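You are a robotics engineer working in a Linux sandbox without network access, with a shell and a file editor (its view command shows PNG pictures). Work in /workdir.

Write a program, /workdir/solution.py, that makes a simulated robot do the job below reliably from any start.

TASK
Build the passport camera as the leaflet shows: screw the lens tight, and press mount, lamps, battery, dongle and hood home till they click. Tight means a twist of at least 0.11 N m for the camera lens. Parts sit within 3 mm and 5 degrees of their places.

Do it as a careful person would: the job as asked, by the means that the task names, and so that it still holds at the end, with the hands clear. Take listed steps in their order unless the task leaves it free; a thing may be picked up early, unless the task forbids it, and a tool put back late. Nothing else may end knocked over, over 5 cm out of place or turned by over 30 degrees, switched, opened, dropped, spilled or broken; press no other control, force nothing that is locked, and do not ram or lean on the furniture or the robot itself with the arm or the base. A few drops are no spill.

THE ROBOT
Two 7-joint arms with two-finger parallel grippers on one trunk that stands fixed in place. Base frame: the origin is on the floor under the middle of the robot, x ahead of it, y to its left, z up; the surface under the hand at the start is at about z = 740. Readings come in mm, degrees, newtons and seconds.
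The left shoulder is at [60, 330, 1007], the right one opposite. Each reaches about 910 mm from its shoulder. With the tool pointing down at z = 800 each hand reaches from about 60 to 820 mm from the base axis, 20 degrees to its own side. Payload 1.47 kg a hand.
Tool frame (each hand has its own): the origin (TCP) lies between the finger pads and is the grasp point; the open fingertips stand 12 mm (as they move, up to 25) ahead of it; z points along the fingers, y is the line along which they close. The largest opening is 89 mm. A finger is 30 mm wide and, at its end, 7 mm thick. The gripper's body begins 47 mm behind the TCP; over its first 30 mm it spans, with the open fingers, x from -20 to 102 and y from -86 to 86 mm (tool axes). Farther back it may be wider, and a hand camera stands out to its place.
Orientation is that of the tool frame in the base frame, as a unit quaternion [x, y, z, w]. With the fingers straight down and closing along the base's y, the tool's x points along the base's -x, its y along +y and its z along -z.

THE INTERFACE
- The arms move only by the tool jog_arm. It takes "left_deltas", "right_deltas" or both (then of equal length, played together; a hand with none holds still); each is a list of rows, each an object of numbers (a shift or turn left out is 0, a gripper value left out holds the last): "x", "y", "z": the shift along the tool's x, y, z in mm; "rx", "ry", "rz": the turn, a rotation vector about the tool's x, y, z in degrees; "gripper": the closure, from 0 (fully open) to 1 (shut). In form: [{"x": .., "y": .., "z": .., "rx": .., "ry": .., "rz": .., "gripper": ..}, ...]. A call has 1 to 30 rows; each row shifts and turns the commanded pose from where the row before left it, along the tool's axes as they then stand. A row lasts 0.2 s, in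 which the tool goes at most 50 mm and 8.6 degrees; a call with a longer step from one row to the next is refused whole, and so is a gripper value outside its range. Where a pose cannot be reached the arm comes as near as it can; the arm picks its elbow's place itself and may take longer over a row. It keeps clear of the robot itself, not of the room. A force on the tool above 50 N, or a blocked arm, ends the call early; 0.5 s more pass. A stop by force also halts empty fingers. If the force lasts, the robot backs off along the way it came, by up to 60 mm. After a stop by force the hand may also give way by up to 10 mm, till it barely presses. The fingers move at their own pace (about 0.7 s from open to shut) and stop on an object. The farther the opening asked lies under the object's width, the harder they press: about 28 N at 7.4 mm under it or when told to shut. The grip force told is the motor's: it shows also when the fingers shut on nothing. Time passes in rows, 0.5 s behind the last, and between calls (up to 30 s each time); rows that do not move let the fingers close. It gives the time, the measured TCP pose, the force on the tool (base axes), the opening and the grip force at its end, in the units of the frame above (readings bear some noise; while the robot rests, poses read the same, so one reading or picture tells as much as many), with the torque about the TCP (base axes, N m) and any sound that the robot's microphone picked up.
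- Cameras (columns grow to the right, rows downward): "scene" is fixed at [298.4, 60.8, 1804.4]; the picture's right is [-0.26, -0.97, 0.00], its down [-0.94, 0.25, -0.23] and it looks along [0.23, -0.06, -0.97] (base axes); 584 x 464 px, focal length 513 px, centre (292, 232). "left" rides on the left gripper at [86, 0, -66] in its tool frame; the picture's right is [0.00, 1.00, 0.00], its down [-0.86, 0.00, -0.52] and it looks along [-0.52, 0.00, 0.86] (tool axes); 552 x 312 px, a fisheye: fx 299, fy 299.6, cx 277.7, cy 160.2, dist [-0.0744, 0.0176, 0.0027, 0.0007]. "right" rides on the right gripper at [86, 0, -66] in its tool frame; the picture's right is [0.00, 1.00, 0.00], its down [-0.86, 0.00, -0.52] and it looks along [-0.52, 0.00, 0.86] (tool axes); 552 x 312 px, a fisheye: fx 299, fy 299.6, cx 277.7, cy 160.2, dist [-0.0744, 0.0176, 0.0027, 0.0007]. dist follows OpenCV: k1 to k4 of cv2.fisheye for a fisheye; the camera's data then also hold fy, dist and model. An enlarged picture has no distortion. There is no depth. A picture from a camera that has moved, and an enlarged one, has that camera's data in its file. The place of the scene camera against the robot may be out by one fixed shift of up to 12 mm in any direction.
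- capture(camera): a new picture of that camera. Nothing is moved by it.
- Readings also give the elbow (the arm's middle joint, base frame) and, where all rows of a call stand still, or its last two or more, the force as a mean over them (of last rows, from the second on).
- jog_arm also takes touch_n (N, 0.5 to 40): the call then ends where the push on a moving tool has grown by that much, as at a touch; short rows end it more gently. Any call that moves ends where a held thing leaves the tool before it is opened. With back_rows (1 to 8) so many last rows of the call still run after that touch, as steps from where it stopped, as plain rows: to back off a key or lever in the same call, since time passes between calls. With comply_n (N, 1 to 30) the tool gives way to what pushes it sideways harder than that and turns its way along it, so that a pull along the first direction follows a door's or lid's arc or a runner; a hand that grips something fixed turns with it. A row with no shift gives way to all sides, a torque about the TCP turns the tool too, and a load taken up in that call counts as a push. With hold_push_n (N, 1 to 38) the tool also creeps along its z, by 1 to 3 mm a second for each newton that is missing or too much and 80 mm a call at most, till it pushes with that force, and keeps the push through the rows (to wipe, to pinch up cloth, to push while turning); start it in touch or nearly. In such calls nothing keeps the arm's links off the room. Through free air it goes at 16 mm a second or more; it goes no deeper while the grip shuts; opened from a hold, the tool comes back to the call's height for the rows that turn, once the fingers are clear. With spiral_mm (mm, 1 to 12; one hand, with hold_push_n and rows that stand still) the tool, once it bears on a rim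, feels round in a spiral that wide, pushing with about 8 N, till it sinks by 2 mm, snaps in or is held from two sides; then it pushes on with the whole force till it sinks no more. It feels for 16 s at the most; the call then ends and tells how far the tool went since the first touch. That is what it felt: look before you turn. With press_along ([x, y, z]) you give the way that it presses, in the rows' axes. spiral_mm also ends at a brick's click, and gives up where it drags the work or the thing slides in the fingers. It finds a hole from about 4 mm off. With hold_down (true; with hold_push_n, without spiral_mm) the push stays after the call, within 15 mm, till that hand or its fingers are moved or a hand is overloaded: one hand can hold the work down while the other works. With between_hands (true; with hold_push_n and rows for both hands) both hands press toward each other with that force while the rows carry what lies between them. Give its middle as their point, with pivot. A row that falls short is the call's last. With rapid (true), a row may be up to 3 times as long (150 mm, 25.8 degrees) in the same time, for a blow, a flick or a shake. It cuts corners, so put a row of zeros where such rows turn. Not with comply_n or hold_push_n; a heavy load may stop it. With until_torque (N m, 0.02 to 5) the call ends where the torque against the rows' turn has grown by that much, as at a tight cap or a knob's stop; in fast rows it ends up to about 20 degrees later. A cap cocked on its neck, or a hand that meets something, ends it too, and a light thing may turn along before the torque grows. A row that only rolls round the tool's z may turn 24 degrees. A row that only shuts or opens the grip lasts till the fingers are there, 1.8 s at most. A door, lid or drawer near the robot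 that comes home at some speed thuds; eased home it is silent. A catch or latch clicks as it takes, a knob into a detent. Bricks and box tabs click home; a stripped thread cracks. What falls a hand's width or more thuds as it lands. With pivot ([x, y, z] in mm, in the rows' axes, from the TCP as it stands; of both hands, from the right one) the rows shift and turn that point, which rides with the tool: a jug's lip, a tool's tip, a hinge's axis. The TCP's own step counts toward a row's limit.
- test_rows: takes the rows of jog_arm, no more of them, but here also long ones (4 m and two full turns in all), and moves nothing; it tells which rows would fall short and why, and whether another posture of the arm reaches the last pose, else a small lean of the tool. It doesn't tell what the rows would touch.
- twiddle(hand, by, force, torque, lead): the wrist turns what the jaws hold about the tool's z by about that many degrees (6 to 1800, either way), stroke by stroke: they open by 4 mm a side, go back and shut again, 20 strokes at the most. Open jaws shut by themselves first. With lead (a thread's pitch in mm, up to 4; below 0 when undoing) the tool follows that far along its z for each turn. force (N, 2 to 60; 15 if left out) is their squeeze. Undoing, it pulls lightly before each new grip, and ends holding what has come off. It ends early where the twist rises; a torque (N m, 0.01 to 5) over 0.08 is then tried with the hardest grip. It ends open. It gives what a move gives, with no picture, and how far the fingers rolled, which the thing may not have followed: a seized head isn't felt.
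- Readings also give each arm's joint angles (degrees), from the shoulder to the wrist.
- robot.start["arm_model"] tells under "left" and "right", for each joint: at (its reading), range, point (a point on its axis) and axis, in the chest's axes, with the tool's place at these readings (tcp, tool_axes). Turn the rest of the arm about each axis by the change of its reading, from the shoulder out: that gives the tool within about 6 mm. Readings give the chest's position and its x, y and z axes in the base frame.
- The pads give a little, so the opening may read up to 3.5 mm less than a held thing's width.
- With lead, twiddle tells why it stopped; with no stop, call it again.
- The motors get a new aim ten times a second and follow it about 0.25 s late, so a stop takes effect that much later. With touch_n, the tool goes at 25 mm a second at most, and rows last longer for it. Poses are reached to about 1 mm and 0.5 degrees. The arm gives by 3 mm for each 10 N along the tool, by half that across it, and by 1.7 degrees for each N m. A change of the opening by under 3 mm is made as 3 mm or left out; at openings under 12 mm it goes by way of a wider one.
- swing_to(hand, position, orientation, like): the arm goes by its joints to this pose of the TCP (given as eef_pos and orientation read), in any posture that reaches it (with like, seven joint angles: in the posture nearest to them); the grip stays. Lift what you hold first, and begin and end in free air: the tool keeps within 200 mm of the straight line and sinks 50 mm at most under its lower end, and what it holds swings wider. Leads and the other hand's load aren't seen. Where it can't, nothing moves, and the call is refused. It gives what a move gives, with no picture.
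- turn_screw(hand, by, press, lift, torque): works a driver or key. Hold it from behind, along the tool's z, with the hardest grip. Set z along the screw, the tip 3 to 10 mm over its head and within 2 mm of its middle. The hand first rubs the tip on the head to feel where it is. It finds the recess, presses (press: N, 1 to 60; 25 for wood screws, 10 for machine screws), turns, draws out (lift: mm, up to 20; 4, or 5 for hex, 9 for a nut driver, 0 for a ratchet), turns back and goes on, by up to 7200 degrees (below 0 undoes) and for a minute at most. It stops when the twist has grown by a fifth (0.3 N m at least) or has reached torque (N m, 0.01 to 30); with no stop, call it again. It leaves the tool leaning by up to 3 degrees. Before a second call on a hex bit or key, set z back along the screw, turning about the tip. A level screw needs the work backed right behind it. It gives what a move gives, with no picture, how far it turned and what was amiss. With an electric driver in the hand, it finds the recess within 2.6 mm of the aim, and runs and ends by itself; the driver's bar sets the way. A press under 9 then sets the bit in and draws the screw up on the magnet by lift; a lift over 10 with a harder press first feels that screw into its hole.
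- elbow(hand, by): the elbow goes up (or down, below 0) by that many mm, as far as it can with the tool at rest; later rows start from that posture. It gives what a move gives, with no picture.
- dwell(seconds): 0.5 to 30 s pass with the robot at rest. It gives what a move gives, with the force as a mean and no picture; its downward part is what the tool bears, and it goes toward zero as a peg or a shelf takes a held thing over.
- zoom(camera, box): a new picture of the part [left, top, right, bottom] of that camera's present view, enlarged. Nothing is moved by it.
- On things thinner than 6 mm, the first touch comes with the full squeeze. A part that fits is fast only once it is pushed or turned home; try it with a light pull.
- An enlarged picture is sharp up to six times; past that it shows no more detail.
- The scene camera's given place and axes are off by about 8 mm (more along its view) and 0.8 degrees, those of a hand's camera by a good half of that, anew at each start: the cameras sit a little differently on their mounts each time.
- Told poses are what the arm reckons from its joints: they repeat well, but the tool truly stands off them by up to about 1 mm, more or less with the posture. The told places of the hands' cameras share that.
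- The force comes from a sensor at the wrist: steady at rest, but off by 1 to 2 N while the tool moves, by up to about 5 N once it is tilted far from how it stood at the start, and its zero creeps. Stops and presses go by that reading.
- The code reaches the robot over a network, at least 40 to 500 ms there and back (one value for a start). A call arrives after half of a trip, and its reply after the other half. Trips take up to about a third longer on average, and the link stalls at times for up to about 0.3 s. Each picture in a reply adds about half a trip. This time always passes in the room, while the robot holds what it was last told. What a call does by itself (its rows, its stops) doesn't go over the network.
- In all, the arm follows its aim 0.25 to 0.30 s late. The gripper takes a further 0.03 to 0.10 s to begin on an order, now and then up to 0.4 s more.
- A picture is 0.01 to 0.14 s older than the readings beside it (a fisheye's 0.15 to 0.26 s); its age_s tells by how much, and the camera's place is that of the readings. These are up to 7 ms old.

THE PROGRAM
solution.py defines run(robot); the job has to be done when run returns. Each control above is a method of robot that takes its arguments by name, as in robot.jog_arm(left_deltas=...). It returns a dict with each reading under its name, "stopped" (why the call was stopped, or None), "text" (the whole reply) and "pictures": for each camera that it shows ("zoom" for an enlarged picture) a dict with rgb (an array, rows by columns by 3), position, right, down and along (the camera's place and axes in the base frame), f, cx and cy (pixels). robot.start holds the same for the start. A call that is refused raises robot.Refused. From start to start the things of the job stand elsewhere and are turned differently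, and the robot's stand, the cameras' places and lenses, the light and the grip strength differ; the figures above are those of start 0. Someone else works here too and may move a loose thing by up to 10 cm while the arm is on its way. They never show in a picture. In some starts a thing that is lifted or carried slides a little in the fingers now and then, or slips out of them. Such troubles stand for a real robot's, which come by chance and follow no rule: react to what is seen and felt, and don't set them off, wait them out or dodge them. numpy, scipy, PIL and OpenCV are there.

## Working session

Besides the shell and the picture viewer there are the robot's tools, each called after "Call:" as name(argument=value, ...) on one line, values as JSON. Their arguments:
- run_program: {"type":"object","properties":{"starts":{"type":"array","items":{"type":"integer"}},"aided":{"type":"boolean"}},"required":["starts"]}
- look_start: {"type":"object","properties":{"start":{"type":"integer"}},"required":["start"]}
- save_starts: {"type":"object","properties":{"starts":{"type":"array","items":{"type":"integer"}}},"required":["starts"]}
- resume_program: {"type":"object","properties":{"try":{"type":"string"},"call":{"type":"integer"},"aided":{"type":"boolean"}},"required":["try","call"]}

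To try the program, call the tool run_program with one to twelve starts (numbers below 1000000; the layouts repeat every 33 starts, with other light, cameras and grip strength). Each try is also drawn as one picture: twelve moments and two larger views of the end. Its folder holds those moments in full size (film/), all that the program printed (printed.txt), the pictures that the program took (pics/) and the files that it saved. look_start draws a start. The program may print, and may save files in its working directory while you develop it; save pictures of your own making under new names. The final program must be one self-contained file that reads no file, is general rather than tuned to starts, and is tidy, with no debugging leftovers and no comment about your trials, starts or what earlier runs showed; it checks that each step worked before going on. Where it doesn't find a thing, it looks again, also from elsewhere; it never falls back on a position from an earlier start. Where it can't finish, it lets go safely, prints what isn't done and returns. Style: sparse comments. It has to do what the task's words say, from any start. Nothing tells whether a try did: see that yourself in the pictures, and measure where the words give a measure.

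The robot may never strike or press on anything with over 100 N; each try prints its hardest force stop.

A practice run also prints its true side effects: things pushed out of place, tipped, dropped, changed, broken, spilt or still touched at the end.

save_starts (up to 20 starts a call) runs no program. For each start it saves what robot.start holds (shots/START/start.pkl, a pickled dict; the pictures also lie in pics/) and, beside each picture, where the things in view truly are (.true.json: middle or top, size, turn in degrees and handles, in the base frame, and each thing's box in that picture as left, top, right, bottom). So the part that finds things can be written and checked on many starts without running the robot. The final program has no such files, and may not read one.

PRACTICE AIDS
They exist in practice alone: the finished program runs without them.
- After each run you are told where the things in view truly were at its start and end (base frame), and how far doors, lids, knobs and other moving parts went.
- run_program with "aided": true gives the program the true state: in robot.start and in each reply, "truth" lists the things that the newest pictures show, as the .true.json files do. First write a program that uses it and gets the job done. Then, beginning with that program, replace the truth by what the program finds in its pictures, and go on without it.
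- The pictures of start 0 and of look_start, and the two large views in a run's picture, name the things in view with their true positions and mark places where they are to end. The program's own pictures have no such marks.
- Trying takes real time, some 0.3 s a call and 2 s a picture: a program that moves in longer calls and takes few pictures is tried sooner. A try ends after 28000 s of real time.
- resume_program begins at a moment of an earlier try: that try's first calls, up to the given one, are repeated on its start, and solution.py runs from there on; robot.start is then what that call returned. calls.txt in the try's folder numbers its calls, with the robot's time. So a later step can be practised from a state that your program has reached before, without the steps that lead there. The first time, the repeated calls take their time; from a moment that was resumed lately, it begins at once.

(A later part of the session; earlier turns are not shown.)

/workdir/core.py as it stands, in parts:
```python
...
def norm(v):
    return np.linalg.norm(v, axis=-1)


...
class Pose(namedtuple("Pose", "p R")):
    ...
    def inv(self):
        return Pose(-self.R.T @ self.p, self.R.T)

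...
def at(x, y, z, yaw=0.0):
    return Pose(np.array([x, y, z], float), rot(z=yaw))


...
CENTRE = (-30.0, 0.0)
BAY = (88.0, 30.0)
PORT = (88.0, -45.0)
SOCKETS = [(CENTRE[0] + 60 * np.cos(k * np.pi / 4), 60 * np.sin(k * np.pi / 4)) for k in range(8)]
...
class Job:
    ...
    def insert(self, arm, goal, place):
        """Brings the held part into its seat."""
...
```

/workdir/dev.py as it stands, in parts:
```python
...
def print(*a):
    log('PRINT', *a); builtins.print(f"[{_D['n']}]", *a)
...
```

Call:
run_program(starts=[60,65,36,50,51])

```text
start 60: the program ran to its end; ended at 936 s after 446 calls; force stops 1, the hardest at 50 N; side effects: none; picture: runs/059_start60/film.png
truly, at the start (base frame, mm): camera housing middle [598.0, -71.0, 760.0], turned -84.0 degrees; sensor board middle [565.0, 118.0, 756.0], turned -95.0 degrees; lens filter middle [643.0, 114.0, 745.0], turned -76.0 degrees; lens mount middle [814.0, 321.0, 747.0], turned -151.0 degrees; camera lens middle [498.0, 192.0, 762.0], turned -145.0 degrees; lens hood middle [715.0, 106.0, 752.0], turned -44.0 degrees; iris emitter middle [740.0, -307.0, 750.0], turned 18.0 degrees; flash pod middle [516.0, -279.0, 750.0], turned 100.0 degrees; flash pod middle [818.0, -396.0, 750.0], turned -165.0 degrees; flash pod middle [596.0, -450.0, 750.0], turned -30.0 degrees; iris emitter middle [609.0, -264.0, 750.0], turned 14.0 degrees; flash pod middle [535.0, -396.0, 750.0], turned 176.0 degrees; flash pod middle [415.0, -455.0, 750.0], turned -169.0 degrees; flash pod middle [644.0, -342.0, 750.0], turned -178.0 degrees; camera battery middle [727.0, -251.0, 751.0], turned 119.0 degrees; signing dongle middle [566.0, -339.0, 746.0], turned 55.0 degrees
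truly, at the end (base frame, mm): camera housing middle [598.0, -71.0, 760.0], turned -84.0 degrees; sensor board middle [594.0, -41.0, 772.0], turned -84.0 degrees; lens filter middle [595.0, -41.0, 783.0], turned -91.0 degrees; lens mount middle [595.0, -41.0, 777.0], turned 97.0 degrees; camera lens middle [595.0, -41.0, 801.0], turned -160.0 degrees; lens hood middle [595.0, -41.0, 827.0], turned -74.0 degrees; iris emitter middle [601.0, -101.0, 777.0], turned 32.0 degrees; flash pod middle [548.0, -3.0, 777.0], turned 129.0 degrees; flash pod middle [654.0, -35.0, 777.0], turned -135.0 degrees; flash pod middle [632.0, 6.0, 777.0], turned 14.0 degrees; iris emitter middle [588.0, 19.0, 777.0], turned 44.0 degrees; flash pod middle [557.0, -88.0, 777.0], turned -154.0 degrees; flash pod middle [535.0, -48.0, 777.0], turned -124.0 degrees; flash pod middle [641.0, -79.0, 777.0], turned -147.0 degrees; camera battery middle [637.0, -155.0, 777.0], turned 96.0 degrees; signing dongle middle [562.0, -163.0, 788.0], turned 96.0 degrees
The camera is built.

start 65: the program ran to its end; ended at 984 s after 480 calls; force stops 0; side effects: none; picture: runs/059_start65/film.png
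truly, at the start (base frame, mm): camera housing middle [653.0, 35.0, 760.0], turned -83.0 degrees; sensor board middle [617.0, 215.0, 756.0], turned -66.0 degrees; lens filter middle [723.0, 252.0, 745.0], turned -12.0 degrees; lens mount middle [597.0, 317.0, 755.0], turned -147.0 degrees; camera lens middle [603.0, 453.0, 762.0], turned 172.0 degrees; lens hood middle [680.0, 417.0, 752.0], turned 134.0 degrees; iris emitter middle [502.0, -146.0, 750.0], turned -38.0 degrees; flash pod middle [759.0, -276.0, 750.0], turned 23.0 degrees; flash pod middle [718.0, -129.0, 750.0], turned 13.0 degrees; flash pod middle [747.0, -394.0, 750.0], turned -124.0 degrees; iris emitter middle [594.0, -454.0, 750.0], turned 150.0 degrees; flash pod middle [581.0, -159.0, 750.0], turned 157.0 degrees; flash pod middle [540.0, -296.0, 750.0], turned -140.0 degrees; flash pod middle [768.0, -318.0, 750.0], turned 100.0 degrees; camera battery middle [473.0, 11.0, 751.0], turned 119.0 degrees; signing dongle middle [879.0, -319.0, 746.0], turned -143.0 degrees
truly, at the end (base frame, mm): camera housing middle [653.0, 35.0, 760.0], turned -83.0 degrees; sensor board middle [649.0, 65.0, 772.0], turned -83.0 degrees; lens filter middle [649.0, 65.0, 783.0], turned -58.0 degrees; lens mount middle [649.0, 65.0, 777.0], turned -83.0 degrees; camera lens middle [649.0, 65.0, 801.0], turned 144.0 degrees; lens hood middle [649.0, 65.0, 827.0], turned 104.0 degrees; iris emitter middle [642.0, 124.0, 777.0], turned -23.0 degrees; flash pod middle [697.0, 28.0, 777.0], turned 38.0 degrees; flash pod middle [612.0, 18.0, 777.0], turned 28.0 degrees; flash pod middle [687.0, 112.0, 777.0], turned -79.0 degrees; iris emitter middle [656.0, 5.0, 777.0], turned -166.0 degrees; flash pod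 middle [602.0, 102.0, 777.0], turned -173.0 degrees; flash pod middle [590.0, 58.0, 777.0], turned -110.0 degrees; flash pod middle [709.0, 72.0, 777.0], turned 145.0 degrees; camera battery middle [693.0, -49.0, 777.0], turned 97.0 degrees; signing dongle middle [619.0, -58.0, 788.0], turned 97.0 degrees
Looking again: there was no room to take the dongle
The camera is built.

start 36: the program ran to its end; ended at 961 s after 462 calls; force stops 0; side effects: none; picture: runs/059_start36/film.png
truly, at the start (base frame, mm): camera housing middle [664.0, 126.0, 760.0], turned -96.0 degrees; sensor board middle [633.0, 388.0, 756.0], turned -111.0 degrees; lens filter middle [747.0, 305.0, 745.0], turned -135.0 degrees; lens mount middle [470.0, 237.0, 747.0], turned -18.0 degrees; camera lens middle [550.0, 399.0, 762.0], turned -171.0 degrees; lens hood middle [774.0, 559.0, 752.0], turned 168.0 degrees; iris emitter middle [512.0, -122.0, 750.0], turned -27.0 degrees; flash pod middle [589.0, -41.0, 750.0], turned 180.0 degrees; flash pod middle [811.0, -193.0, 750.0], turned -115.0 degrees; flash pod middle [606.0, -109.0, 750.0], turned -35.0 degrees; iris emitter middle [685.0, -138.0, 750.0], turned -19.0 degrees; flash pod middle [662.0, 290.0, 750.0], turned -132.0 degrees; flash pod middle [871.0, -85.0, 750.0], turned 15.0 degrees; flash pod middle [522.0, -3.0, 750.0], turned 71.0 degrees; camera battery middle [478.0, 89.0, 751.0], turned 26.0 degrees; signing dongle middle [502.0, -203.0, 746.0], turned -153.0 degrees
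truly, at the end (base frame, mm): camera housing middle [664.0, 126.0, 760.0], turned -96.0 degrees; sensor board middle [668.0, 157.0, 772.0], turned -96.0 degrees; lens filter middle [668.0, 157.0, 783.0], turned -148.0 degrees; lens mount middle [668.0, 156.0, 777.0], turned -96.0 degrees; camera lens middle [668.0, 156.0, 801.0], turned 176.0 degrees; lens hood middle [668.0, 156.0, 827.0], turned 144.0 degrees; iris emitter middle [661.0, 97.0, 777.0], turned 0.0 degrees; flash pod middle [621.0, 119.0, 777.0], turned -166.0 degrees; flash pod middle [714.0, 194.0, 777.0], turned -84.0 degrees; flash pod middle [630.0, 203.0, 777.0], turned -20.0 degrees; iris emitter middle [674.0, 216.0, 777.0], turned 11.0 degrees; flash pod middle [705.0, 110.0, 777.0], turned -147.0 degrees; flash pod middle [727.0, 150.0, 777.0], turned 30.0 degrees; flash pod middle [608.0, 163.0, 777.0], turned 86.0 degrees; camera battery middle [685.0, 36.0, 777.0], turned 84.0 degrees; signing dongle middle [610.0, 44.0, 788.0], turned 84.0 degrees
Looking again: the part slipped out of the fingers
Looking again: the dongle is not where it was
The camera is built.

start 50: the program ran to its end; ended at 1137 s after 461 calls; force stops 0; side effects: none; picture: runs/059_start50/film.png
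truly, at the start (base frame, mm): camera housing middle [626.0, 93.0, 760.0], turned -23.0 degrees; sensor board middle [541.0, 266.0, 756.0], turned -104.0 degrees; lens filter middle [719.0, 392.0, 745.0], turned 83.0 degrees; lens mount middle [633.0, 483.0, 747.0], turned 150.0 degrees; camera lens middle [813.0, 379.0, 762.0], turned 60.0 degrees; lens hood middle [655.0, 292.0, 752.0], turned 80.0 degrees; iris emitter middle [678.0, -137.0, 750.0], turned -104.0 degrees; flash pod middle [544.0, -347.0, 750.0], turned -130.0 degrees; flash pod middle [804.0, -143.0, 750.0], turned -14.0 degrees; flash pod middle [595.0, -368.0, 750.0], turned 154.0 degrees; iris emitter middle [559.0, -113.0, 750.0], turned 21.0 degrees; flash pod middle [493.0, -81.0, 750.0], turned 60.0 degrees; flash pod middle [769.0, -321.0, 750.0], turned 16.0 degrees; flash pod middle [668.0, -57.0, 750.0], turned -140.0 degrees; camera battery middle [919.0, -235.0, 751.0], turned 122.0 degrees; signing dongle middle [632.0, -228.0, 746.0], turned 7.0 degrees
truly, at the end (base frame, mm): camera housing middle [626.0, 93.0, 760.0], turned -23.0 degrees; sensor board middle [598.0, 105.0, 772.0], turned 156.0 degrees; lens filter middle [598.0, 105.0, 783.0], turned 65.0 degrees; lens mount middle [598.0, 105.0, 777.0], turned 156.0 degrees; camera lens middle [598.0, 105.0, 800.0], turned 30.0 degrees; lens hood middle [598.0, 105.0, 827.0], turned 64.0 degrees; iris emitter middle [654.0, 81.0, 777.0], turned -90.0 degrees; flash pod middle [575.0, 49.0, 777.0], turned -85.0 degrees; flash pod middle [654.0, 127.0, 777.0], turned 16.0 degrees; flash pod middle [576.0, 160.0, 777.0], turned -160.0 degrees; iris emitter middle [543.0, 128.0, 777.0], turned 51.0 degrees; flash pod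 middle [543.0, 82.0, 777.0], turned 74.0 degrees; flash pod middle [622.0, 160.0, 777.0], turned 61.0 degrees; flash pod middle [621.0, 49.0, 777.0], turned -140.0 degrees; camera battery middle [719.0, 87.0, 777.0], turned 157.0 degrees; signing dongle middle [690.0, 17.0, 788.0], turned 157.0 degrees
The camera is built.

start 51: the program ran to its end; ended at 993 s after 447 calls; force stops 0; side effects: none; picture: runs/059_start51/film.png
truly, at the start (base frame, mm): camera housing middle [705.0, 94.0, 760.0], turned -80.0 degrees; sensor board middle [592.0, 312.0, 756.0], turned -109.0 degrees; lens filter middle [635.0, 501.0, 745.0], turned 37.0 degrees; lens mount middle [714.0, 386.0, 747.0], turned -35.0 degrees; camera lens middle [505.0, 317.0, 762.0], turned 102.0 degrees; lens hood middle [924.0, 445.0, 752.0], turned -57.0 degrees; iris emitter middle [545.0, 6.0, 750.0], turned -136.0 degrees; flash pod middle [533.0, 88.0, 750.0], turned -11.0 degrees; flash pod middle [776.0, -282.0, 750.0], turned -7.0 degrees; flash pod middle [631.0, -272.0, 750.0], turned 94.0 degrees; iris emitter middle [720.0, -296.0, 750.0], turned 169.0 degrees; flash pod middle [844.0, -121.0, 750.0], turned 120.0 degrees; flash pod middle [740.0, -90.0, 750.0], turned 28.0 degrees; flash pod middle [621.0, -201.0, 750.0], turned 138.0 degrees; camera battery middle [573.0, -139.0, 751.0], turned 113.0 degrees; signing dongle middle [515.0, -338.0, 746.0], turned 95.0 degrees
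truly, at the end (base frame, mm): camera housing middle [704.0, 94.0, 760.0], turned -80.0 degrees; sensor board middle [699.0, 124.0, 772.0], turned 100.0 degrees; lens filter middle [699.0, 124.0, 783.0], turned 6.0 degrees; lens mount middle [699.0, 124.0, 777.0], turned -80.0 degrees; camera lens middle [699.0, 124.0, 801.0], turned 90.0 degrees; lens hood middle [699.0, 124.0, 827.0], turned -86.0 degrees; iris emitter middle [689.0, 183.0, 777.0], turned -106.0 degrees; flash pod middle [640.0, 114.0, 777.0], turned -10.0 degrees; flash pod middle [748.0, 89.0, 777.0], turned 20.0 degrees; flash pod middle [665.0, 75.0, 777.0], turned 124.0 degrees; iris emitter middle [710.0, 65.0, 777.0], turned -162.0 degrees; flash pod middle [758.0, 134.0, 777.0], turned 134.0 degrees; flash pod middle [734.0, 173.0, 777.0], turned 72.0 degrees; flash pod middle [650.0, 158.0, 777.0], turned 168.0 degrees; camera battery middle [749.0, 13.0, 777.0], turned 100.0 degrees; signing dongle middle [675.0, 0.0, 788.0], turned 100.0 degrees
The camera is built.
```

```bash
cd /workdir; cmp solution.py v/solution_059.py && echo same; ls runs | tail -6; for s in 60 65 36 50 51; do echo "== $s"; grep -c "" runs/059_start$s/calls.txt; grep -i -o "heard:.*" runs/059_start$s/calls.txt | sort | uniq -c; done; sed -n 100,104p runs/059_start60/calls.txt | cut -c1-300
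```

```text
same
058_start32
059_start36
059_start50
059_start51
059_start60
059_start65
== 60
446
== 65
480
== 36
462
== 50
461
== 51
447
100 196.0 s jog_arm
101 197.7 s jog_arm
102 199.3 s jog_arm
103 200.9 s jog_arm
104 207.2 s jog_arm
```

View /workdir/runs/059_start36/film.png

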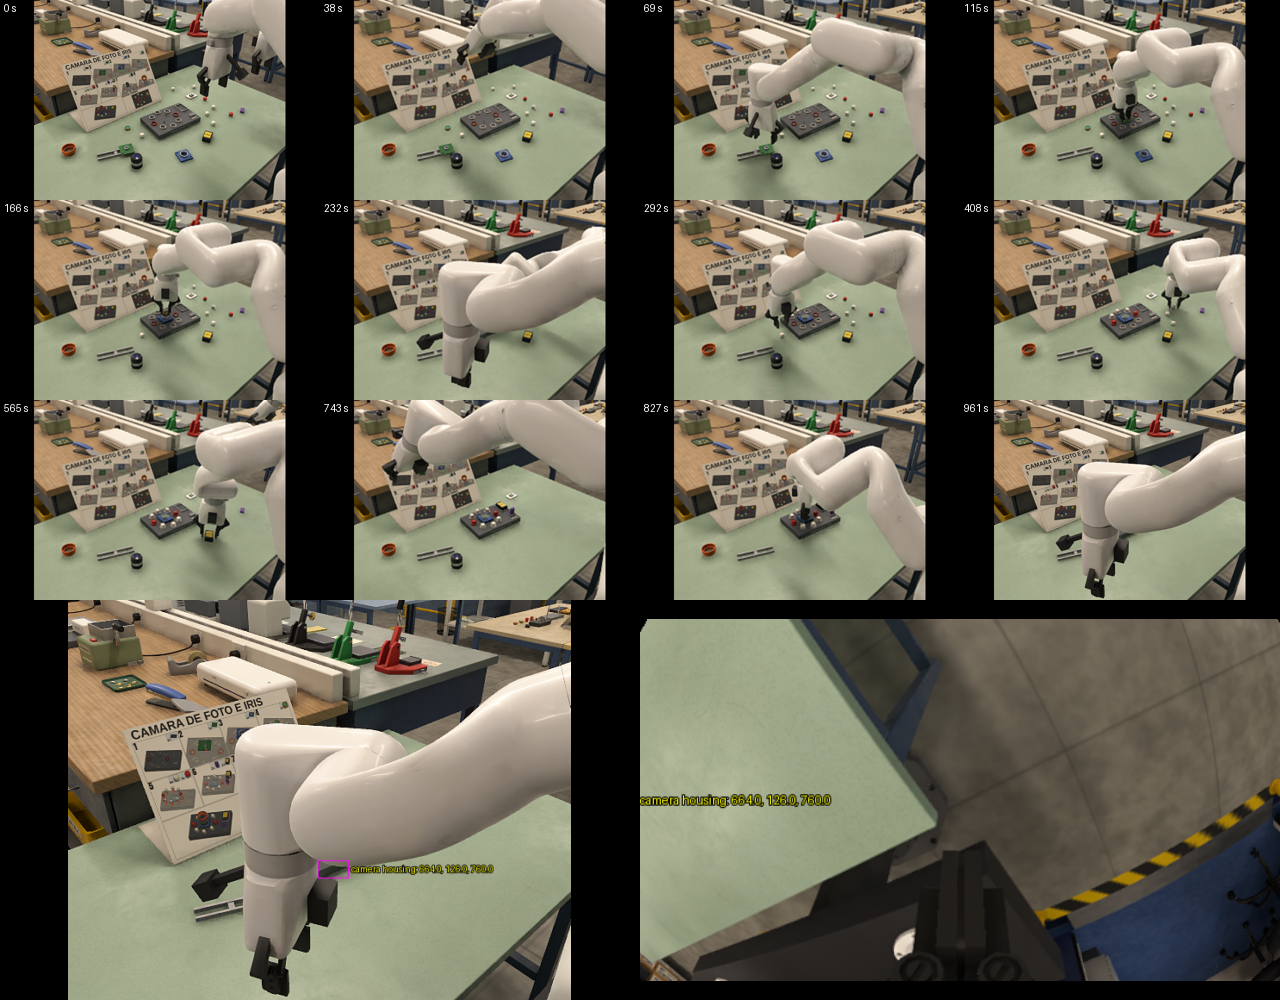

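Call:
run_program(starts=[35,37,39,41,47])

```text
start 35: the program ran to its end; ended at 793 s after 396 calls; force stops 1, the hardest at 50 N; side effects: none; picture: runs/060_start35/film.png
truly, at the start (base frame, mm): camera housing middle [596.0, -93.0, 760.0], turned -11.0 degrees; sensor board middle [626.0, 68.0, 756.0], turned -86.0 degrees; lens filter middle [574.0, 152.0, 745.0], turned -3.0 degrees; lens mount middle [738.0, 309.0, 747.0], turned 100.0 degrees; camera lens middle [850.0, 248.0, 762.0], turned -72.0 degrees; lens hood middle [569.0, 302.0, 752.0], turned -42.0 degrees; iris emitter middle [402.0, -404.0, 750.0], turned -73.0 degrees; flash pod middle [783.0, -474.0, 750.0], turned -55.0 degrees; flash pod middle [658.0, -348.0, 750.0], turned -48.0 degrees; flash pod middle [569.0, -449.0, 750.0], turned -72.0 degrees; iris emitter middle [473.0, -226.0, 750.0], turned 25.0 degrees; flash pod middle [710.0, 63.0, 750.0], turned -35.0 degrees; flash pod middle [581.0, -269.0, 750.0], turned 153.0 degrees; flash pod middle [831.0, -406.0, 750.0], turned -165.0 degrees; camera battery middle [738.0, -290.0, 751.0], turned -159.0 degrees; signing dongle middle [628.0, -293.0, 746.0], turned -9.0 degrees
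truly, at the end (base frame, mm): camera housing middle [596.0, -92.0, 760.0], turned -11.0 degrees; sensor board middle [567.0, -86.0, 772.0], turned -11.0 degrees; lens filter middle [567.0, -86.0, 783.0], turned -34.0 degrees; lens mount middle [567.0, -87.0, 777.0], turned -11.0 degrees; camera lens middle [567.0, -87.0, 801.0], turned -103.0 degrees; lens hood middle [567.0, -87.0, 827.0], turned -87.0 degrees; iris emitter middle [508.0, -76.0, 777.0], turned -28.0 degrees; flash pod middle [601.0, -136.0, 777.0], turned -26.0 degrees; flash pod middle [556.0, -146.0, 777.0], turned -18.0 degrees; flash pod middle [517.0, -121.0, 777.0], turned -42.0 degrees; iris emitter middle [626.0, -98.0, 777.0], turned 40.0 degrees; flash pod middle [578.0, -28.0, 777.0], turned -50.0 degrees; flash pod middle [533.0, -37.0, 777.0], turned -177.0 degrees; flash pod middle [616.0, -53.0, 777.0], turned -135.0 degrees; camera battery middle [688.0, -79.0, 777.0], turned 169.0 degrees; signing dongle middle [674.0, -153.0, 788.0], turned 169.0 degrees
The camera is built.

start 37: the program ran to its end; ended at 927 s after 435 calls; force stops 0; side effects: none; picture: runs/060_start37/film.png
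truly, at the start (base frame, mm): camera housing middle [473.0, 134.0, 760.0], turned -163.0 degrees; sensor board middle [666.0, 307.0, 756.0], turned -106.0 degrees; lens filter middle [646.0, 191.0, 745.0], turned 96.0 degrees; lens mount middle [532.0, 428.0, 747.0], turned 92.0 degrees; camera lens middle [484.0, 299.0, 762.0], turned -154.0 degrees; lens hood middle [883.0, 397.0, 752.0], turned 170.0 degrees; iris emitter middle [535.0, -79.0, 750.0], turned -134.0 degrees; flash pod middle [545.0, -26.0, 750.0], turned 126.0 degrees; flash pod middle [436.0, -179.0, 750.0], turned -123.0 degrees; flash pod middle [637.0, -192.0, 750.0], turned 81.0 degrees; iris emitter middle [628.0, -94.0, 750.0], turned -42.0 degrees; flash pod middle [746.0, -90.0, 750.0], turned 28.0 degrees; flash pod middle [476.0, -30.0, 750.0], turned 26.0 degrees; flash pod middle [693.0, -7.0, 750.0], turned -96.0 degrees; camera battery middle [667.0, 112.0, 751.0], turned -64.0 degrees; signing dongle middle [593.0, -343.0, 746.0], turned 144.0 degrees
truly, at the end (base frame, mm): camera housing middle [473.0, 134.0, 760.0], turned -163.0 degrees; sensor board middle [502.0, 142.0, 772.0], turned -163.0 degrees; lens filter middle [502.0, 143.0, 783.0], turned 80.0 degrees; lens mount middle [501.0, 142.0, 777.0], turned 17.0 degrees; camera lens middle [501.0, 142.0, 801.0], turned -164.0 degrees; lens hood middle [501.0, 142.0, 827.0], turned 166.0 degrees; iris emitter middle [444.0, 125.0, 777.0], turned -120.0 degrees; flash pod middle [484.0, 200.0, 777.0], turned 141.0 degrees; flash pod middle [449.0, 171.0, 777.0], turned -94.0 degrees; flash pod middle [519.0, 85.0, 777.0], turned 110.0 degrees; iris emitter middle [559.0, 160.0, 777.0], turned -12.0 degrees; flash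 pod middle [554.0, 114.0, 777.0], turned 44.0 degrees; flash pod middle [473.0, 90.0, 777.0], turned 41.0 degrees; flash pod middle [530.0, 195.0, 777.0], turned -66.0 degrees; camera battery middle [397.0, 79.0, 777.0], turned -163.0 degrees; signing dongle middle [375.0, 151.0, 788.0], turned -163.0 degrees
The camera is built.

start 39: the program ran to its end; ended at 971 s after 480 calls; force stops 0; side effects: none; picture: runs/060_start39/film.png
truly, at the start (base frame, mm): camera housing middle [684.0, -40.0, 760.0], turned -90.0 degrees; sensor board middle [626.0, 175.0, 756.0], turned -77.0 degrees; lens filter middle [424.0, 161.0, 745.0], turned 13.0 degrees; lens mount middle [725.0, 289.0, 747.0], turned -70.0 degrees; camera lens middle [538.0, 70.0, 762.0], turned 44.0 degrees; lens hood middle [833.0, 272.0, 752.0], turned -152.0 degrees; iris emitter middle [789.0, -99.0, 750.0], turned -22.0 degrees; flash pod middle [535.0, -149.0, 750.0], turned -25.0 degrees; flash pod middle [665.0, -236.0, 750.0], turned -12.0 degrees; flash pod middle [593.0, -405.0, 750.0], turned 87.0 degrees; iris emitter middle [742.0, -248.0, 750.0], turned 12.0 degrees; flash pod middle [782.0, -203.0, 750.0], turned 177.0 degrees; flash pod middle [661.0, -395.0, 750.0], turned -94.0 degrees; flash pod middle [762.0, -444.0, 750.0], turned -41.0 degrees; camera battery middle [546.0, -31.0, 751.0], turned -19.0 degrees; signing dongle middle [556.0, -321.0, 746.0], turned -37.0 degrees
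truly, at the end (base frame, mm): camera housing middle [684.0, -40.0, 760.0], turned -90.0 degrees; sensor board middle [684.0, -10.0, 772.0], turned -90.0 degrees; lens filter middle [684.0, -10.0, 783.0], turned -19.0 degrees; lens mount middle [684.0, -10.0, 777.0], turned -90.0 degrees; camera lens middle [684.0, -10.0, 801.0], turned 30.0 degrees; lens hood middle [684.0, -10.0, 827.0], turned 178.0 degrees; iris emitter middle [684.0, 50.0, 777.0], turned -7.0 degrees; flash pod middle [642.0, -52.0, 777.0], turned -25.0 degrees; flash pod middle [726.0, -52.0, 777.0], turned 3.0 degrees; flash pod middle [624.0, -10.0, 777.0], turned -22.0 degrees; iris emitter middle [684.0, -70.0, 777.0], turned 27.0 degrees; flash pod middle [744.0, -10.0, 777.0], turned -168.0 degrees; flash pod middle [642.0, 32.0, 777.0], turned -49.0 degrees; flash pod middle [727.0, 32.0, 777.0], turned 4.0 degrees; camera battery middle [714.0, -128.0, 777.0], turned -90.0 degrees; signing dongle middle [639.0, -128.0, 788.0], turned 90.0 degrees
Looking again: the part slipped out of the fingers
The camera is built.

start 41: the program ran to its end; ended at 845 s after 430 calls; force stops 0; side effects: none; picture: runs/060_start41/film.png
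truly, at the start (base frame, mm): camera housing middle [433.0, 25.0, 760.0], turned 174.0 degrees; sensor board middle [612.0, 234.0, 756.0], turned -102.0 degrees; lens filter middle [633.0, -136.0, 745.0], turned -33.0 degrees; lens mount middle [612.0, 401.0, 747.0], turned 144.0 degrees; camera lens middle [516.0, 343.0, 762.0], turned 54.0 degrees; lens hood middle [656.0, 148.0, 752.0], turned 5.0 degrees; iris emitter middle [611.0, -255.0, 750.0], turned 102.0 degrees; flash pod middle [430.0, -375.0, 750.0], turned -20.0 degrees; flash pod middle [649.0, -343.0, 750.0], turned -108.0 degrees; flash pod middle [523.0, -336.0, 750.0], turned -11.0 degrees; iris emitter middle [434.0, -160.0, 750.0], turned -107.0 degrees; flash pod middle [657.0, -25.0, 750.0], turned 174.0 degrees; flash pod middle [610.0, -376.0, 750.0], turned 177.0 degrees; flash pod middle [574.0, -122.0, 750.0], turned 14.0 degrees; camera battery middle [708.0, 60.0, 751.0], turned -172.0 degrees; signing dongle middle [816.0, -296.0, 746.0], turned -76.0 degrees
truly, at the end (base frame, mm): camera housing middle [433.0, 25.0, 760.0], turned 173.0 degrees; sensor board middle [462.0, 22.0, 772.0], turned 173.0 degrees; lens filter middle [462.0, 21.0, 783.0], turned -14.0 degrees; lens mount middle [462.0, 22.0, 777.0], turned 175.0 degrees; camera lens middle [462.0, 22.0, 800.0], turned 13.0 degrees; lens hood middle [462.0, 22.0, 827.0], turned -24.0 degrees; iris emitter middle [522.0, 15.0, 777.0], turned 131.0 degrees; flash pod middle [415.0, -15.0, 777.0], turned 23.0 degrees; flash pod middle [499.0, -25.0, 777.0], turned -78.0 degrees; flash pod middle [425.0, 69.0, 777.0], turned 33.0 degrees; iris emitter middle [403.0, 29.0, 777.0], turned -78.0 degrees; flash pod middle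 [510.0, 59.0, 777.0], turned -171.0 degrees; flash pod middle [469.0, 81.0, 777.0], turned -124.0 degrees; flash pod middle [455.0, -38.0, 777.0], turned 29.0 degrees; camera battery middle [342.0, 6.0, 777.0], turned 173.0 degrees; signing dongle middle [351.0, 81.0, 788.0], turned -7.0 degrees
The camera is built.

start 47: the program ran to its end; ended at 884 s after 459 calls; force stops 0; side effects: none; picture: runs/060_start47/film.png
truly, at the start (base frame, mm): camera housing middle [597.0, 74.0, 760.0], turned -1.0 degrees; sensor board middle [666.0, 207.0, 756.0], turned -71.0 degrees; lens filter middle [518.0, 197.0, 745.0], turned -162.0 degrees; lens mount middle [629.0, 382.0, 747.0], turned 32.0 degrees; camera lens middle [740.0, 459.0, 762.0], turned 93.0 degrees; lens hood middle [444.0, 284.0, 752.0], turned 41.0 degrees; iris emitter middle [655.0, -333.0, 750.0], turned -158.0 degrees; flash pod middle [553.0, -342.0, 750.0], turned -74.0 degrees; flash pod middle [864.0, -140.0, 750.0], turned -28.0 degrees; flash pod middle [531.0, -111.0, 750.0], turned 62.0 degrees; iris emitter middle [818.0, -273.0, 750.0], turned 113.0 degrees; flash pod middle [490.0, -145.0, 750.0], turned -84.0 degrees; flash pod middle [587.0, -85.0, 750.0], turned -111.0 degrees; flash pod middle [440.0, 69.0, 750.0], turned 92.0 degrees; camera battery middle [715.0, -143.0, 751.0], turned 112.0 degrees; signing dongle middle [695.0, -249.0, 746.0], turned 157.0 degrees
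truly, at the end (base frame, mm): camera housing middle [597.0, 74.0, 760.0], turned -1.0 degrees; sensor board middle [567.0, 75.0, 772.0], turned -1.0 degrees; lens filter middle [566.0, 75.0, 783.0], turned -179.0 degrees; lens mount middle [567.0, 75.0, 777.0], turned -1.0 degrees; camera lens middle [567.0, 75.0, 801.0], turned 66.0 degrees; lens hood middle [567.0, 75.0, 827.0], turned 27.0 degrees; iris emitter middle [507.0, 76.0, 777.0], turned -113.0 degrees; flash pod middle [568.0, 135.0, 777.0], turned -30.0 degrees; flash pod middle [610.0, 117.0, 777.0], turned 1.0 degrees; flash pod middle [566.0, 15.0, 777.0], turned 78.0 degrees; iris emitter middle [627.0, 74.0, 777.0], turned 146.0 degrees; flash pod middle [525.0, 118.0, 777.0], turned -69.0 degrees; flash pod middle [608.0, 32.0, 777.0], turned -112.0 degrees; flash pod middle [524.0, 33.0, 777.0], turned 77.0 degrees; camera battery middle [685.0, 103.0, 777.0], turned 179.0 degrees; signing dongle middle [684.0, 28.0, 788.0], turned 179.0 degrees
Looking again: the emitter is not where it was
The camera is built.
```

```bash
cd /workdir; cat > v/meas.py <<'E'
import sys; sys.path.insert(0,'/workdir')
from core import *
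# housing x y yaw | board x y z yaw | filter xyz | mount x y z yaw | lens | hood | 8 lamps xy (emitter first, fifth) | battery x y z yaw | dongle x y z yaw
D={
60:"598 -71 -84|594 -41 772 -84|595 -41 783|595 -41 777 97|595 -41 801|595 -41 827|601 -101 548 -3 654 -35 632 6 588 19 557 -88 535 -48 641 -79|637 -155 777 96|562 -163 788 96",
65:"653 35 -83|649 65 772 -83|649 65 783|649 65 777 -83|649 65 801|649 65 827|642 124 697 28 612 18 687 112 656 5 602 102 590 58 709 72|693 -49 777 97|619 -58 788 97",
36:"664 126 -96|668 157 772 -96|668 157 783|668 156 777 -96|668 156 801|668 156 827|661 97 621 119 714 194 630 203 674 216 705 110 727 150 608 163|685 36 777 84|610 44 788 84",
50:"626 93 -23|598 105 772 156|598 105 783|598 105 777 156|598 105 800|598 105 827|654 81 575 49 654 127 576 160 543 128 543 82 622 160 621 49|719 87 777 157|690 17 788 157",
51:"704 94 -80|699 124 772 100|699 124 783|699 124 777 -80|699 124 801|699 124 827|689 183 640 114 748 89 665 75 710 65 758 134 734 173 650 158|749 13 777 100|675 0 788 100",
35:"596 -92 -11|567 -86 772 -11|567 -86 783|567 -87 777 -11|567 -87 801|567 -87 827|508 -76 601 -136 556 -146 517 -121 626 -98 578 -28 533 -37 616 -53|688 -79 777 169|674 -153 788 169",
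37:"473 134 -163|502 142 772 -163|502 143 783|501 142 777 17|501 142 801|501 142 827|444 125 484 200 449 171 519 85 559 160 554 114 473 90 530 195|397 79 777 -163|375 151 788 -163",
39:"684 -40 -90|684 -10 772 -90|684 -10 783|684 -10 777 -90|684 -10 801|684 -10 827|684 50 642 -52 726 -52 624 -10 684 -70 744 -10 642 32 727 32|714 -128 777 -90|639 -128 788 90",
41:"433 25 173|462 22 772 173|462 21 783|462 22 777 175|462 22 800|462 22 827|522 15 415 -15 499 -25 425 69 403 29 510 59 469 81 455 -38|342 6 777 173|351 81 788 -7",
47:"597 74 -1|567 75 772 -1|566 75 783|567 75 777 -1|567 75 801|567 75 827|507 76 568 135 610 117 566 15 627 74 525 118 608 32 524 33|685 103 777 179|684 28 788 179"}
for s,t in D.items():
    f=[np.array(x.split(),float) for x in t.split('|')]; H=at(f[0][0],f[0][1],0,f[0][2]).inv()
    loc=lambda v:H([v[0],v[1],0])[:2]
    e=[norm(loc(v)-CENTRE) for v in f[1:6]]+[norm(loc(f[7])-BAY),norm(loc(f[8])-PORT)]
    ks=[]
    for v in f[6].reshape(8,2):
        d=norm(np.array(SOCKETS)-loc(v)); ks.append(d.argmin()); e.append(d.min())
    a=[abs((v[3]-f[0][2]+90)%180-90) for v in (f[1],f[3],f[7],f[8])]
    print(s,'max mm',round(max(e),1),'max deg',max(a),'sockets ok',sorted(ks)==list(range(8)) and {ks[0],ks[4]}=={0,4})
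E
python v/meas.py
```

```text
60 max mm 0.9 max deg 1.0 sockets ok True
65 max mm 0.7 max deg 0.0 sockets ok True
36 max mm 1.4 max deg 0.0 sockets ok True
50 max mm 0.8 max deg 1.0 sockets ok True
51 max mm 1.0 max deg 0.0 sockets ok True
35 max mm 1.2 max deg 0.0 sockets ok True
37 max mm 1.0 max deg 0.0 sockets ok True
39 max mm 0.7 max deg 0.0 sockets ok True
41 max mm 1.2 max deg 2.0 sockets ok True
47 max mm 1.1 max deg 0.0 sockets ok True
```

Call:
run_program(starts=[33,42,43,44,46,48,52])

```text
start 33: the program ran to its end; ended at 954 s after 439 calls; force stops 0; side effects: none; picture: runs/061_start33/film.png
truly, at the start (base frame, mm): camera housing middle [619.0, 20.0, 760.0], turned -93.0 degrees; sensor board middle [661.0, 229.0, 756.0], turned -90.0 degrees; lens filter middle [764.0, 160.0, 745.0], turned -23.0 degrees; lens mount middle [802.0, 279.0, 747.0], turned -115.0 degrees; camera lens middle [488.0, 400.0, 762.0], turned -179.0 degrees; lens hood middle [684.0, 438.0, 752.0], turned -8.0 degrees; iris emitter middle [633.0, -265.0, 750.0], turned -179.0 degrees; flash pod middle [605.0, -322.0, 750.0], turned 2.0 degrees; flash pod middle [497.0, -65.0, 750.0], turned -152.0 degrees; flash pod middle [431.0, -70.0, 750.0], turned -15.0 degrees; iris emitter middle [615.0, -196.0, 750.0], turned 93.0 degrees; flash pod middle [495.0, 22.0, 750.0], turned -169.0 degrees; flash pod middle [487.0, -286.0, 750.0], turned -30.0 degrees; flash pod middle [504.0, -226.0, 750.0], turned -75.0 degrees; camera battery middle [685.0, -156.0, 751.0], turned -24.0 degrees; signing dongle middle [424.0, -147.0, 746.0], turned -130.0 degrees
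truly, at the end (base frame, mm): camera housing middle [619.0, 21.0, 760.0], turned -94.0 degrees; sensor board middle [621.0, 51.0, 772.0], turned -94.0 degrees; lens filter middle [621.0, 51.0, 783.0], turned -124.0 degrees; lens mount middle [621.0, 51.0, 777.0], turned -94.0 degrees; camera lens middle [621.0, 51.0, 801.0], turned 155.0 degrees; lens hood middle [621.0, 51.0, 827.0], turned -59.0 degrees; iris emitter middle [625.0, 110.0, 777.0], turned -149.0 degrees; flash pod middle [681.0, 47.0, 777.0], turned 32.0 degrees; flash pod middle [661.0, 6.0, 777.0], turned -137.0 degrees; flash pod middle [561.0, 54.0, 777.0], turned -15.0 degrees; iris emitter middle [617.0, -9.0, 777.0], turned 108.0 degrees; flash pod middle [582.0, 96.0, 777.0], turned -169.0 degrees; flash pod middle [576.0, 11.0, 777.0], turned 0.0 degrees; flash pod middle [666.0, 90.0, 777.0], turned -45.0 degrees; camera battery middle [643.0, -69.0, 777.0], turned -94.0 degrees; signing dongle middle [569.0, -64.0, 788.0], turned 86.0 degrees
The camera is built.

start 42: the program ran to its end; ended at 972 s after 502 calls; force stops 1, the hardest at 50 N; side effects: none; picture: runs/061_start42/film.png
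truly, at the start (base frame, mm): camera housing middle [660.0, -23.0, 760.0], turned -102.0 degrees; sensor board middle [629.0, 222.0, 756.0], turned -76.0 degrees; lens filter middle [352.0, 139.0, 745.0], turned -63.0 degrees; lens mount middle [446.0, 4.0, 747.0], turned -89.0 degrees; camera lens middle [830.0, 361.0, 762.0], turned -70.0 degrees; lens hood middle [462.0, 342.0, 752.0], turned 73.0 degrees; iris emitter middle [609.0, -369.0, 750.0], turned -128.0 degrees; flash pod middle [482.0, 78.0, 750.0], turned 17.0 degrees; flash pod middle [516.0, -54.0, 750.0], turned -166.0 degrees; flash pod middle [444.0, -228.0, 750.0], turned -37.0 degrees; iris emitter middle [484.0, -106.0, 750.0], turned -167.0 degrees; flash pod middle [557.0, -299.0, 750.0], turned 27.0 degrees; flash pod middle [423.0, -189.0, 750.0], turned 93.0 degrees; flash pod middle [518.0, -182.0, 750.0], turned -167.0 degrees; camera battery middle [599.0, -209.0, 751.0], turned -171.0 degrees; signing dongle middle [813.0, -250.0, 746.0], turned 123.0 degrees
truly, at the end (base frame, mm): camera housing middle [660.0, -23.0, 760.0], turned -103.0 degrees; sensor board middle [667.0, 6.0, 772.0], turned -103.0 degrees; lens filter middle [666.0, 6.0, 783.0], turned -62.0 degrees; lens mount middle [667.0, 6.0, 777.0], turned -103.0 degrees; camera lens middle [667.0, 6.0, 801.0], turned -96.0 degrees; lens hood middle [667.0, 6.0, 827.0], turned 43.0 degrees; iris emitter middle [680.0, 64.0, 777.0], turned -83.0 degrees; flash pod middle [634.0, 57.0, 777.0], turned 2.0 degrees; flash pod middle [699.0, -45.0, 777.0], turned -165.0 degrees; flash pod middle [616.0, -26.0, 777.0], turned -7.0 degrees; iris emitter middle [654.0, -53.0, 777.0], turned -168.0 degrees; flash pod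 middle [725.0, -7.0, 777.0], turned 42.0 degrees; flash pod middle [608.0, 19.0, 777.0], turned 108.0 degrees; flash pod middle [717.0, 38.0, 777.0], turned -152.0 degrees; camera battery middle [670.0, -116.0, 777.0], turned -103.0 degrees; signing dongle middle [597.0, -100.0, 788.0], turned 78.0 degrees
Looking again: the fingers missed the pod
Looking again: the dongle is not where it was
The camera is built.

start 43: the program ran to its end; ended at 939 s after 455 calls; force stops 1, the hardest at 50 N; side effects: none; picture: runs/061_start43/film.png
truly, at the start (base frame, mm): camera housing middle [474.0, 62.0, 760.0], turned -160.0 degrees; sensor board middle [559.0, 300.0, 756.0], turned -126.0 degrees; lens filter middle [658.0, -40.0, 745.0], turned 109.0 degrees; lens mount middle [681.0, 474.0, 747.0], turned 39.0 degrees; camera lens middle [670.0, 110.0, 762.0], turned -84.0 degrees; lens hood middle [693.0, 373.0, 752.0], turned -166.0 degrees; iris emitter middle [503.0, -153.0, 750.0], turned 81.0 degrees; flash pod middle [753.0, 155.0, 750.0], turned 7.0 degrees; flash pod middle [661.0, -86.0, 750.0], turned -134.0 degrees; flash pod middle [743.0, -141.0, 750.0], turned 76.0 degrees; iris emitter middle [641.0, -265.0, 750.0], turned -24.0 degrees; flash pod middle [521.0, -290.0, 750.0], turned 3.0 degrees; flash pod middle [701.0, -280.0, 750.0], turned -112.0 degrees; flash pod middle [551.0, -180.0, 750.0], turned -143.0 degrees; camera battery middle [809.0, -260.0, 751.0], turned -159.0 degrees; signing dongle middle [646.0, -171.0, 746.0], turned -129.0 degrees
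truly, at the end (base frame, mm): camera housing middle [474.0, 62.0, 760.0], turned -160.0 degrees; sensor board middle [502.0, 72.0, 772.0], turned -160.0 degrees; lens filter middle [502.0, 71.0, 783.0], turned 123.0 degrees; lens mount middle [502.0, 72.0, 777.0], turned 20.0 degrees; camera lens middle [502.0, 72.0, 801.0], turned -96.0 degrees; lens hood middle [502.0, 72.0, 827.0], turned 162.0 degrees; iris emitter middle [445.0, 52.0, 777.0], turned 97.0 degrees; flash pod middle [556.0, 46.0, 777.0], turned -23.0 degrees; flash pod middle [482.0, 128.0, 777.0], turned -104.0 degrees; flash pod middle [528.0, 126.0, 777.0], turned 107.0 degrees; iris emitter middle [559.0, 92.0, 777.0], turned 6.0 degrees; flash pod middle [448.0, 98.0, 777.0], turned 48.0 degrees; flash pod middle [522.0, 15.0, 777.0], turned -82.0 degrees; flash pod middle [476.0, 18.0, 777.0], turned -128.0 degrees; camera battery middle [401.0, 4.0, 777.0], turned -161.0 degrees; signing dongle middle [376.0, 75.0, 788.0], turned 20.0 degrees
Looking again: the fingers missed the pod
The camera is built.

start 44: the program ran to its end; ended at 894 s after 431 calls; force stops 0; side effects: none; picture: runs/061_start44/film.png
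truly, at the start (base frame, mm): camera housing middle [671.0, 94.0, 760.0], turned -85.0 degrees; sensor board middle [504.0, 276.0, 756.0], turned -60.0 degrees; lens filter middle [676.0, 365.0, 745.0], turned -51.0 degrees; lens mount middle [569.0, 432.0, 747.0], turned 65.0 degrees; camera lens middle [723.0, 492.0, 762.0], turned -39.0 degrees; lens hood middle [483.0, 179.0, 752.0], turned 71.0 degrees; iris emitter middle [555.0, 123.0, 750.0], turned -128.0 degrees; flash pod middle [779.0, -172.0, 750.0], turned -66.0 degrees; flash pod middle [507.0, 30.0, 750.0], turned -12.0 degrees; flash pod middle [736.0, -311.0, 750.0], turned 66.0 degrees; iris emitter middle [625.0, -234.0, 750.0], turned -78.0 degrees; flash pod middle [623.0, -309.0, 750.0], turned -55.0 degrees; flash pod middle [505.0, -71.0, 750.0], turned -28.0 degrees; flash pod middle [389.0, -91.0, 750.0], turned -41.0 degrees; camera battery middle [605.0, -86.0, 751.0], turned 82.0 degrees; signing dongle middle [649.0, -155.0, 746.0], turned 86.0 degrees
truly, at the end (base frame, mm): camera housing middle [671.0, 94.0, 760.0], turned -85.0 degrees; sensor board middle [669.0, 124.0, 772.0], turned -85.0 degrees; lens filter middle [669.0, 124.0, 783.0], turned -83.0 degrees; lens mount middle [669.0, 124.0, 777.0], turned 95.0 degrees; camera lens middle [669.0, 124.0, 801.0], turned -65.0 degrees; lens hood middle [669.0, 124.0, 827.0], turned 70.0 degrees; iris emitter middle [664.0, 184.0, 777.0], turned -114.0 degrees; flash pod middle [729.0, 129.0, 777.0], turned -51.0 degrees; flash pod middle [630.0, 78.0, 777.0], turned -5.0 degrees; flash pod middle [715.0, 85.0, 777.0], turned 96.0 degrees; iris emitter middle [674.0, 64.0, 777.0], turned -63.0 degrees; flash pod middle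 [707.0, 170.0, 777.0], turned -11.0 degrees; flash pod middle [623.0, 163.0, 777.0], turned 2.0 degrees; flash pod middle [609.0, 119.0, 777.0], turned -11.0 degrees; camera battery middle [708.0, 9.0, 777.0], turned 95.0 degrees; signing dongle middle [634.0, 3.0, 788.0], turned 95.0 degrees
The camera is built.

start 46: the program ran to its end; ended at 963 s after 424 calls; force stops 1, the hardest at 50 N; side effects: none; picture: runs/061_start46/film.png
truly, at the start (base frame, mm): camera housing middle [653.0, 141.0, 760.0], turned -77.0 degrees; sensor board middle [540.0, 337.0, 756.0], turned -74.0 degrees; lens filter middle [675.0, 412.0, 745.0], turned -98.0 degrees; lens mount middle [500.0, 218.0, 747.0], turned -7.0 degrees; camera lens middle [433.0, 403.0, 762.0], turned 123.0 degrees; lens hood middle [835.0, 443.0, 752.0], turned 142.0 degrees; iris emitter middle [513.0, 111.0, 750.0], turned 74.0 degrees; flash pod middle [564.0, -17.0, 750.0], turned -61.0 degrees; flash pod middle [624.0, -125.0, 750.0], turned -125.0 degrees; flash pod middle [819.0, -224.0, 750.0], turned 163.0 degrees; iris emitter middle [735.0, -88.0, 750.0], turned 23.0 degrees; flash pod middle [455.0, 41.0, 750.0], turned 152.0 degrees; flash pod middle [455.0, 163.0, 750.0], turned -7.0 degrees; flash pod middle [669.0, -262.0, 750.0], turned 64.0 degrees; camera battery middle [486.0, -64.0, 751.0], turned 6.0 degrees; signing dongle middle [505.0, -291.0, 746.0], turned 91.0 degrees
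truly, at the end (base frame, mm): camera housing middle [653.0, 141.0, 760.0], turned -78.0 degrees; sensor board middle [646.0, 170.0, 772.0], turned -78.0 degrees; lens filter middle [647.0, 170.0, 783.0], turned -112.0 degrees; lens mount middle [647.0, 170.0, 777.0], turned -77.0 degrees; camera lens middle [647.0, 170.0, 801.0], turned 95.0 degrees; lens hood middle [647.0, 170.0, 827.0], turned 113.0 degrees; iris emitter middle [634.0, 229.0, 777.0], turned 87.0 degrees; flash pod middle [614.0, 120.0, 777.0], turned -46.0 degrees; flash pod middle [679.0, 221.0, 777.0], turned -96.0 degrees; flash pod middle [705.0, 183.0, 777.0], turned -169.0 degrees; iris emitter middle [659.0, 112.0, 777.0], turned 36.0 degrees; flash pod middle [596.0, 203.0, 777.0], turned -179.0 degrees; flash pod middle [588.0, 158.0, 777.0], turned -8.0 degrees; flash pod middle [697.0, 138.0, 777.0], turned 93.0 degrees; camera battery middle [701.0, 61.0, 777.0], turned 102.0 degrees; signing dongle middle [627.0, 45.0, 788.0], turned 102.0 degrees
The camera is built.

start 48: the program ran to its end; ended at 839 s after 429 calls; force stops 1, the hardest at 50 N; side effects: none; picture: runs/061_start48/film.png
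truly, at the start (base frame, mm): camera housing middle [576.0, 81.0, 760.0], turned 175.0 degrees; sensor board middle [715.0, 214.0, 756.0], turned -91.0 degrees; lens filter middle [493.0, 303.0, 745.0], turned 80.0 degrees; lens mount middle [528.0, 409.0, 747.0], turned -174.0 degrees; camera lens middle [516.0, 239.0, 762.0], turned 166.0 degrees; lens hood middle [705.0, 392.0, 752.0], turned 156.0 degrees; iris emitter middle [818.0, -216.0, 750.0], turned -109.0 degrees; flash pod middle [567.0, 300.0, 750.0], turned 45.0 degrees; flash pod middle [680.0, -200.0, 750.0], turned 38.0 degrees; flash pod middle [753.0, -34.0, 750.0], turned 121.0 degrees; iris emitter middle [670.0, -294.0, 750.0], turned -100.0 degrees; flash pod middle [584.0, -306.0, 750.0], turned -30.0 degrees; flash pod middle [585.0, -75.0, 750.0], turned 97.0 degrees; flash pod middle [622.0, -224.0, 750.0], turned 138.0 degrees; camera battery middle [684.0, -113.0, 751.0], turned -23.0 degrees; signing dongle middle [737.0, -252.0, 746.0], turned 3.0 degrees
truly, at the end (base frame, mm): camera housing middle [576.0, 81.0, 760.0], turned 174.0 degrees; sensor board middle [606.0, 78.0, 772.0], turned -5.0 degrees; lens filter middle [606.0, 78.0, 783.0], turned 49.0 degrees; lens mount middle [606.0, 78.0, 777.0], turned 174.0 degrees; camera lens middle [606.0, 78.0, 801.0], turned 154.0 degrees; lens hood middle [606.0, 78.0, 827.0], turned 126.0 degrees; iris emitter middle [665.0, 72.0, 777.0], turned -94.0 degrees; flash pod middle [559.0, 40.0, 777.0], turned 15.0 degrees; flash pod middle [644.0, 31.0, 777.0], turned 53.0 degrees; flash pod middle [652.0, 116.0, 777.0], turned 136.0 degrees; iris emitter middle [546.0, 84.0, 777.0], turned -70.0 degrees; flash pod middle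 [568.0, 124.0, 777.0], turned 0.0 degrees; flash pod middle [600.0, 18.0, 777.0], turned 111.0 degrees; flash pod middle [612.0, 138.0, 777.0], turned 169.0 degrees; camera battery middle [485.0, 60.0, 777.0], turned -6.0 degrees; signing dongle middle [493.0, 134.0, 788.0], turned 174.0 degrees
The camera is built.

start 52: the program ran to its end; ended at 1103 s after 536 calls; force stops 1, the hardest at 50 N; side effects: none; picture: runs/061_start52/film.png
truly, at the start (base frame, mm): camera housing middle [650.0, 149.0, 760.0], turned 95.0 degrees; sensor board middle [654.0, 333.0, 756.0], turned -103.0 degrees; lens filter middle [519.0, 208.0, 745.0], turned -147.0 degrees; lens mount middle [510.0, 335.0, 747.0], turned 66.0 degrees; camera lens middle [413.0, 356.0, 762.0], turned -77.0 degrees; lens hood middle [840.0, 423.0, 752.0], turned 145.0 degrees; iris emitter middle [350.0, 14.0, 750.0], turned 138.0 degrees; flash pod middle [401.0, -203.0, 750.0], turned -68.0 degrees; flash pod middle [846.0, -153.0, 750.0], turned -179.0 degrees; flash pod middle [404.0, -148.0, 750.0], turned 135.0 degrees; iris emitter middle [682.0, -281.0, 750.0], turned 103.0 degrees; flash pod middle [666.0, -63.0, 750.0], turned -153.0 degrees; flash pod middle [659.0, -198.0, 750.0], turned -154.0 degrees; flash pod middle [409.0, -32.0, 750.0], turned -67.0 degrees; camera battery middle [624.0, -127.0, 751.0], turned -126.0 degrees; signing dongle middle [774.0, -152.0, 746.0], turned -100.0 degrees
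truly, at the end (base frame, mm): camera housing middle [650.0, 150.0, 760.0], turned 94.0 degrees; sensor board middle [652.0, 120.0, 772.0], turned -86.0 degrees; lens filter middle [652.0, 121.0, 783.0], turned -150.0 degrees; lens mount middle [652.0, 120.0, 777.0], turned 94.0 degrees; camera lens middle [652.0, 120.0, 801.0], turned -91.0 degrees; lens hood middle [652.0, 120.0, 827.0], turned 116.0 degrees; iris emitter middle [648.0, 180.0, 777.0], turned -179.0 degrees; flash pod middle [592.0, 116.0, 777.0], turned -40.0 degrees; flash pod middle [712.0, 124.0, 777.0], turned 174.0 degrees; flash pod middle [607.0, 160.0, 777.0], turned 163.0 degrees; iris emitter middle [656.0, 60.0, 777.0], turned 131.0 degrees; flash pod middle [697.0, 81.0, 777.0], turned -155.0 degrees; flash pod middle [692.0, 165.0, 777.0], turned -126.0 degrees; flash pod middle [612.0, 75.0, 777.0], turned -53.0 degrees; camera battery middle [615.0, 236.0, 777.0], turned -87.0 degrees; signing dongle middle [689.0, 241.0, 788.0], turned 93.0 degrees
Looking again: the part slipped out of the fingers
The camera is built.
```

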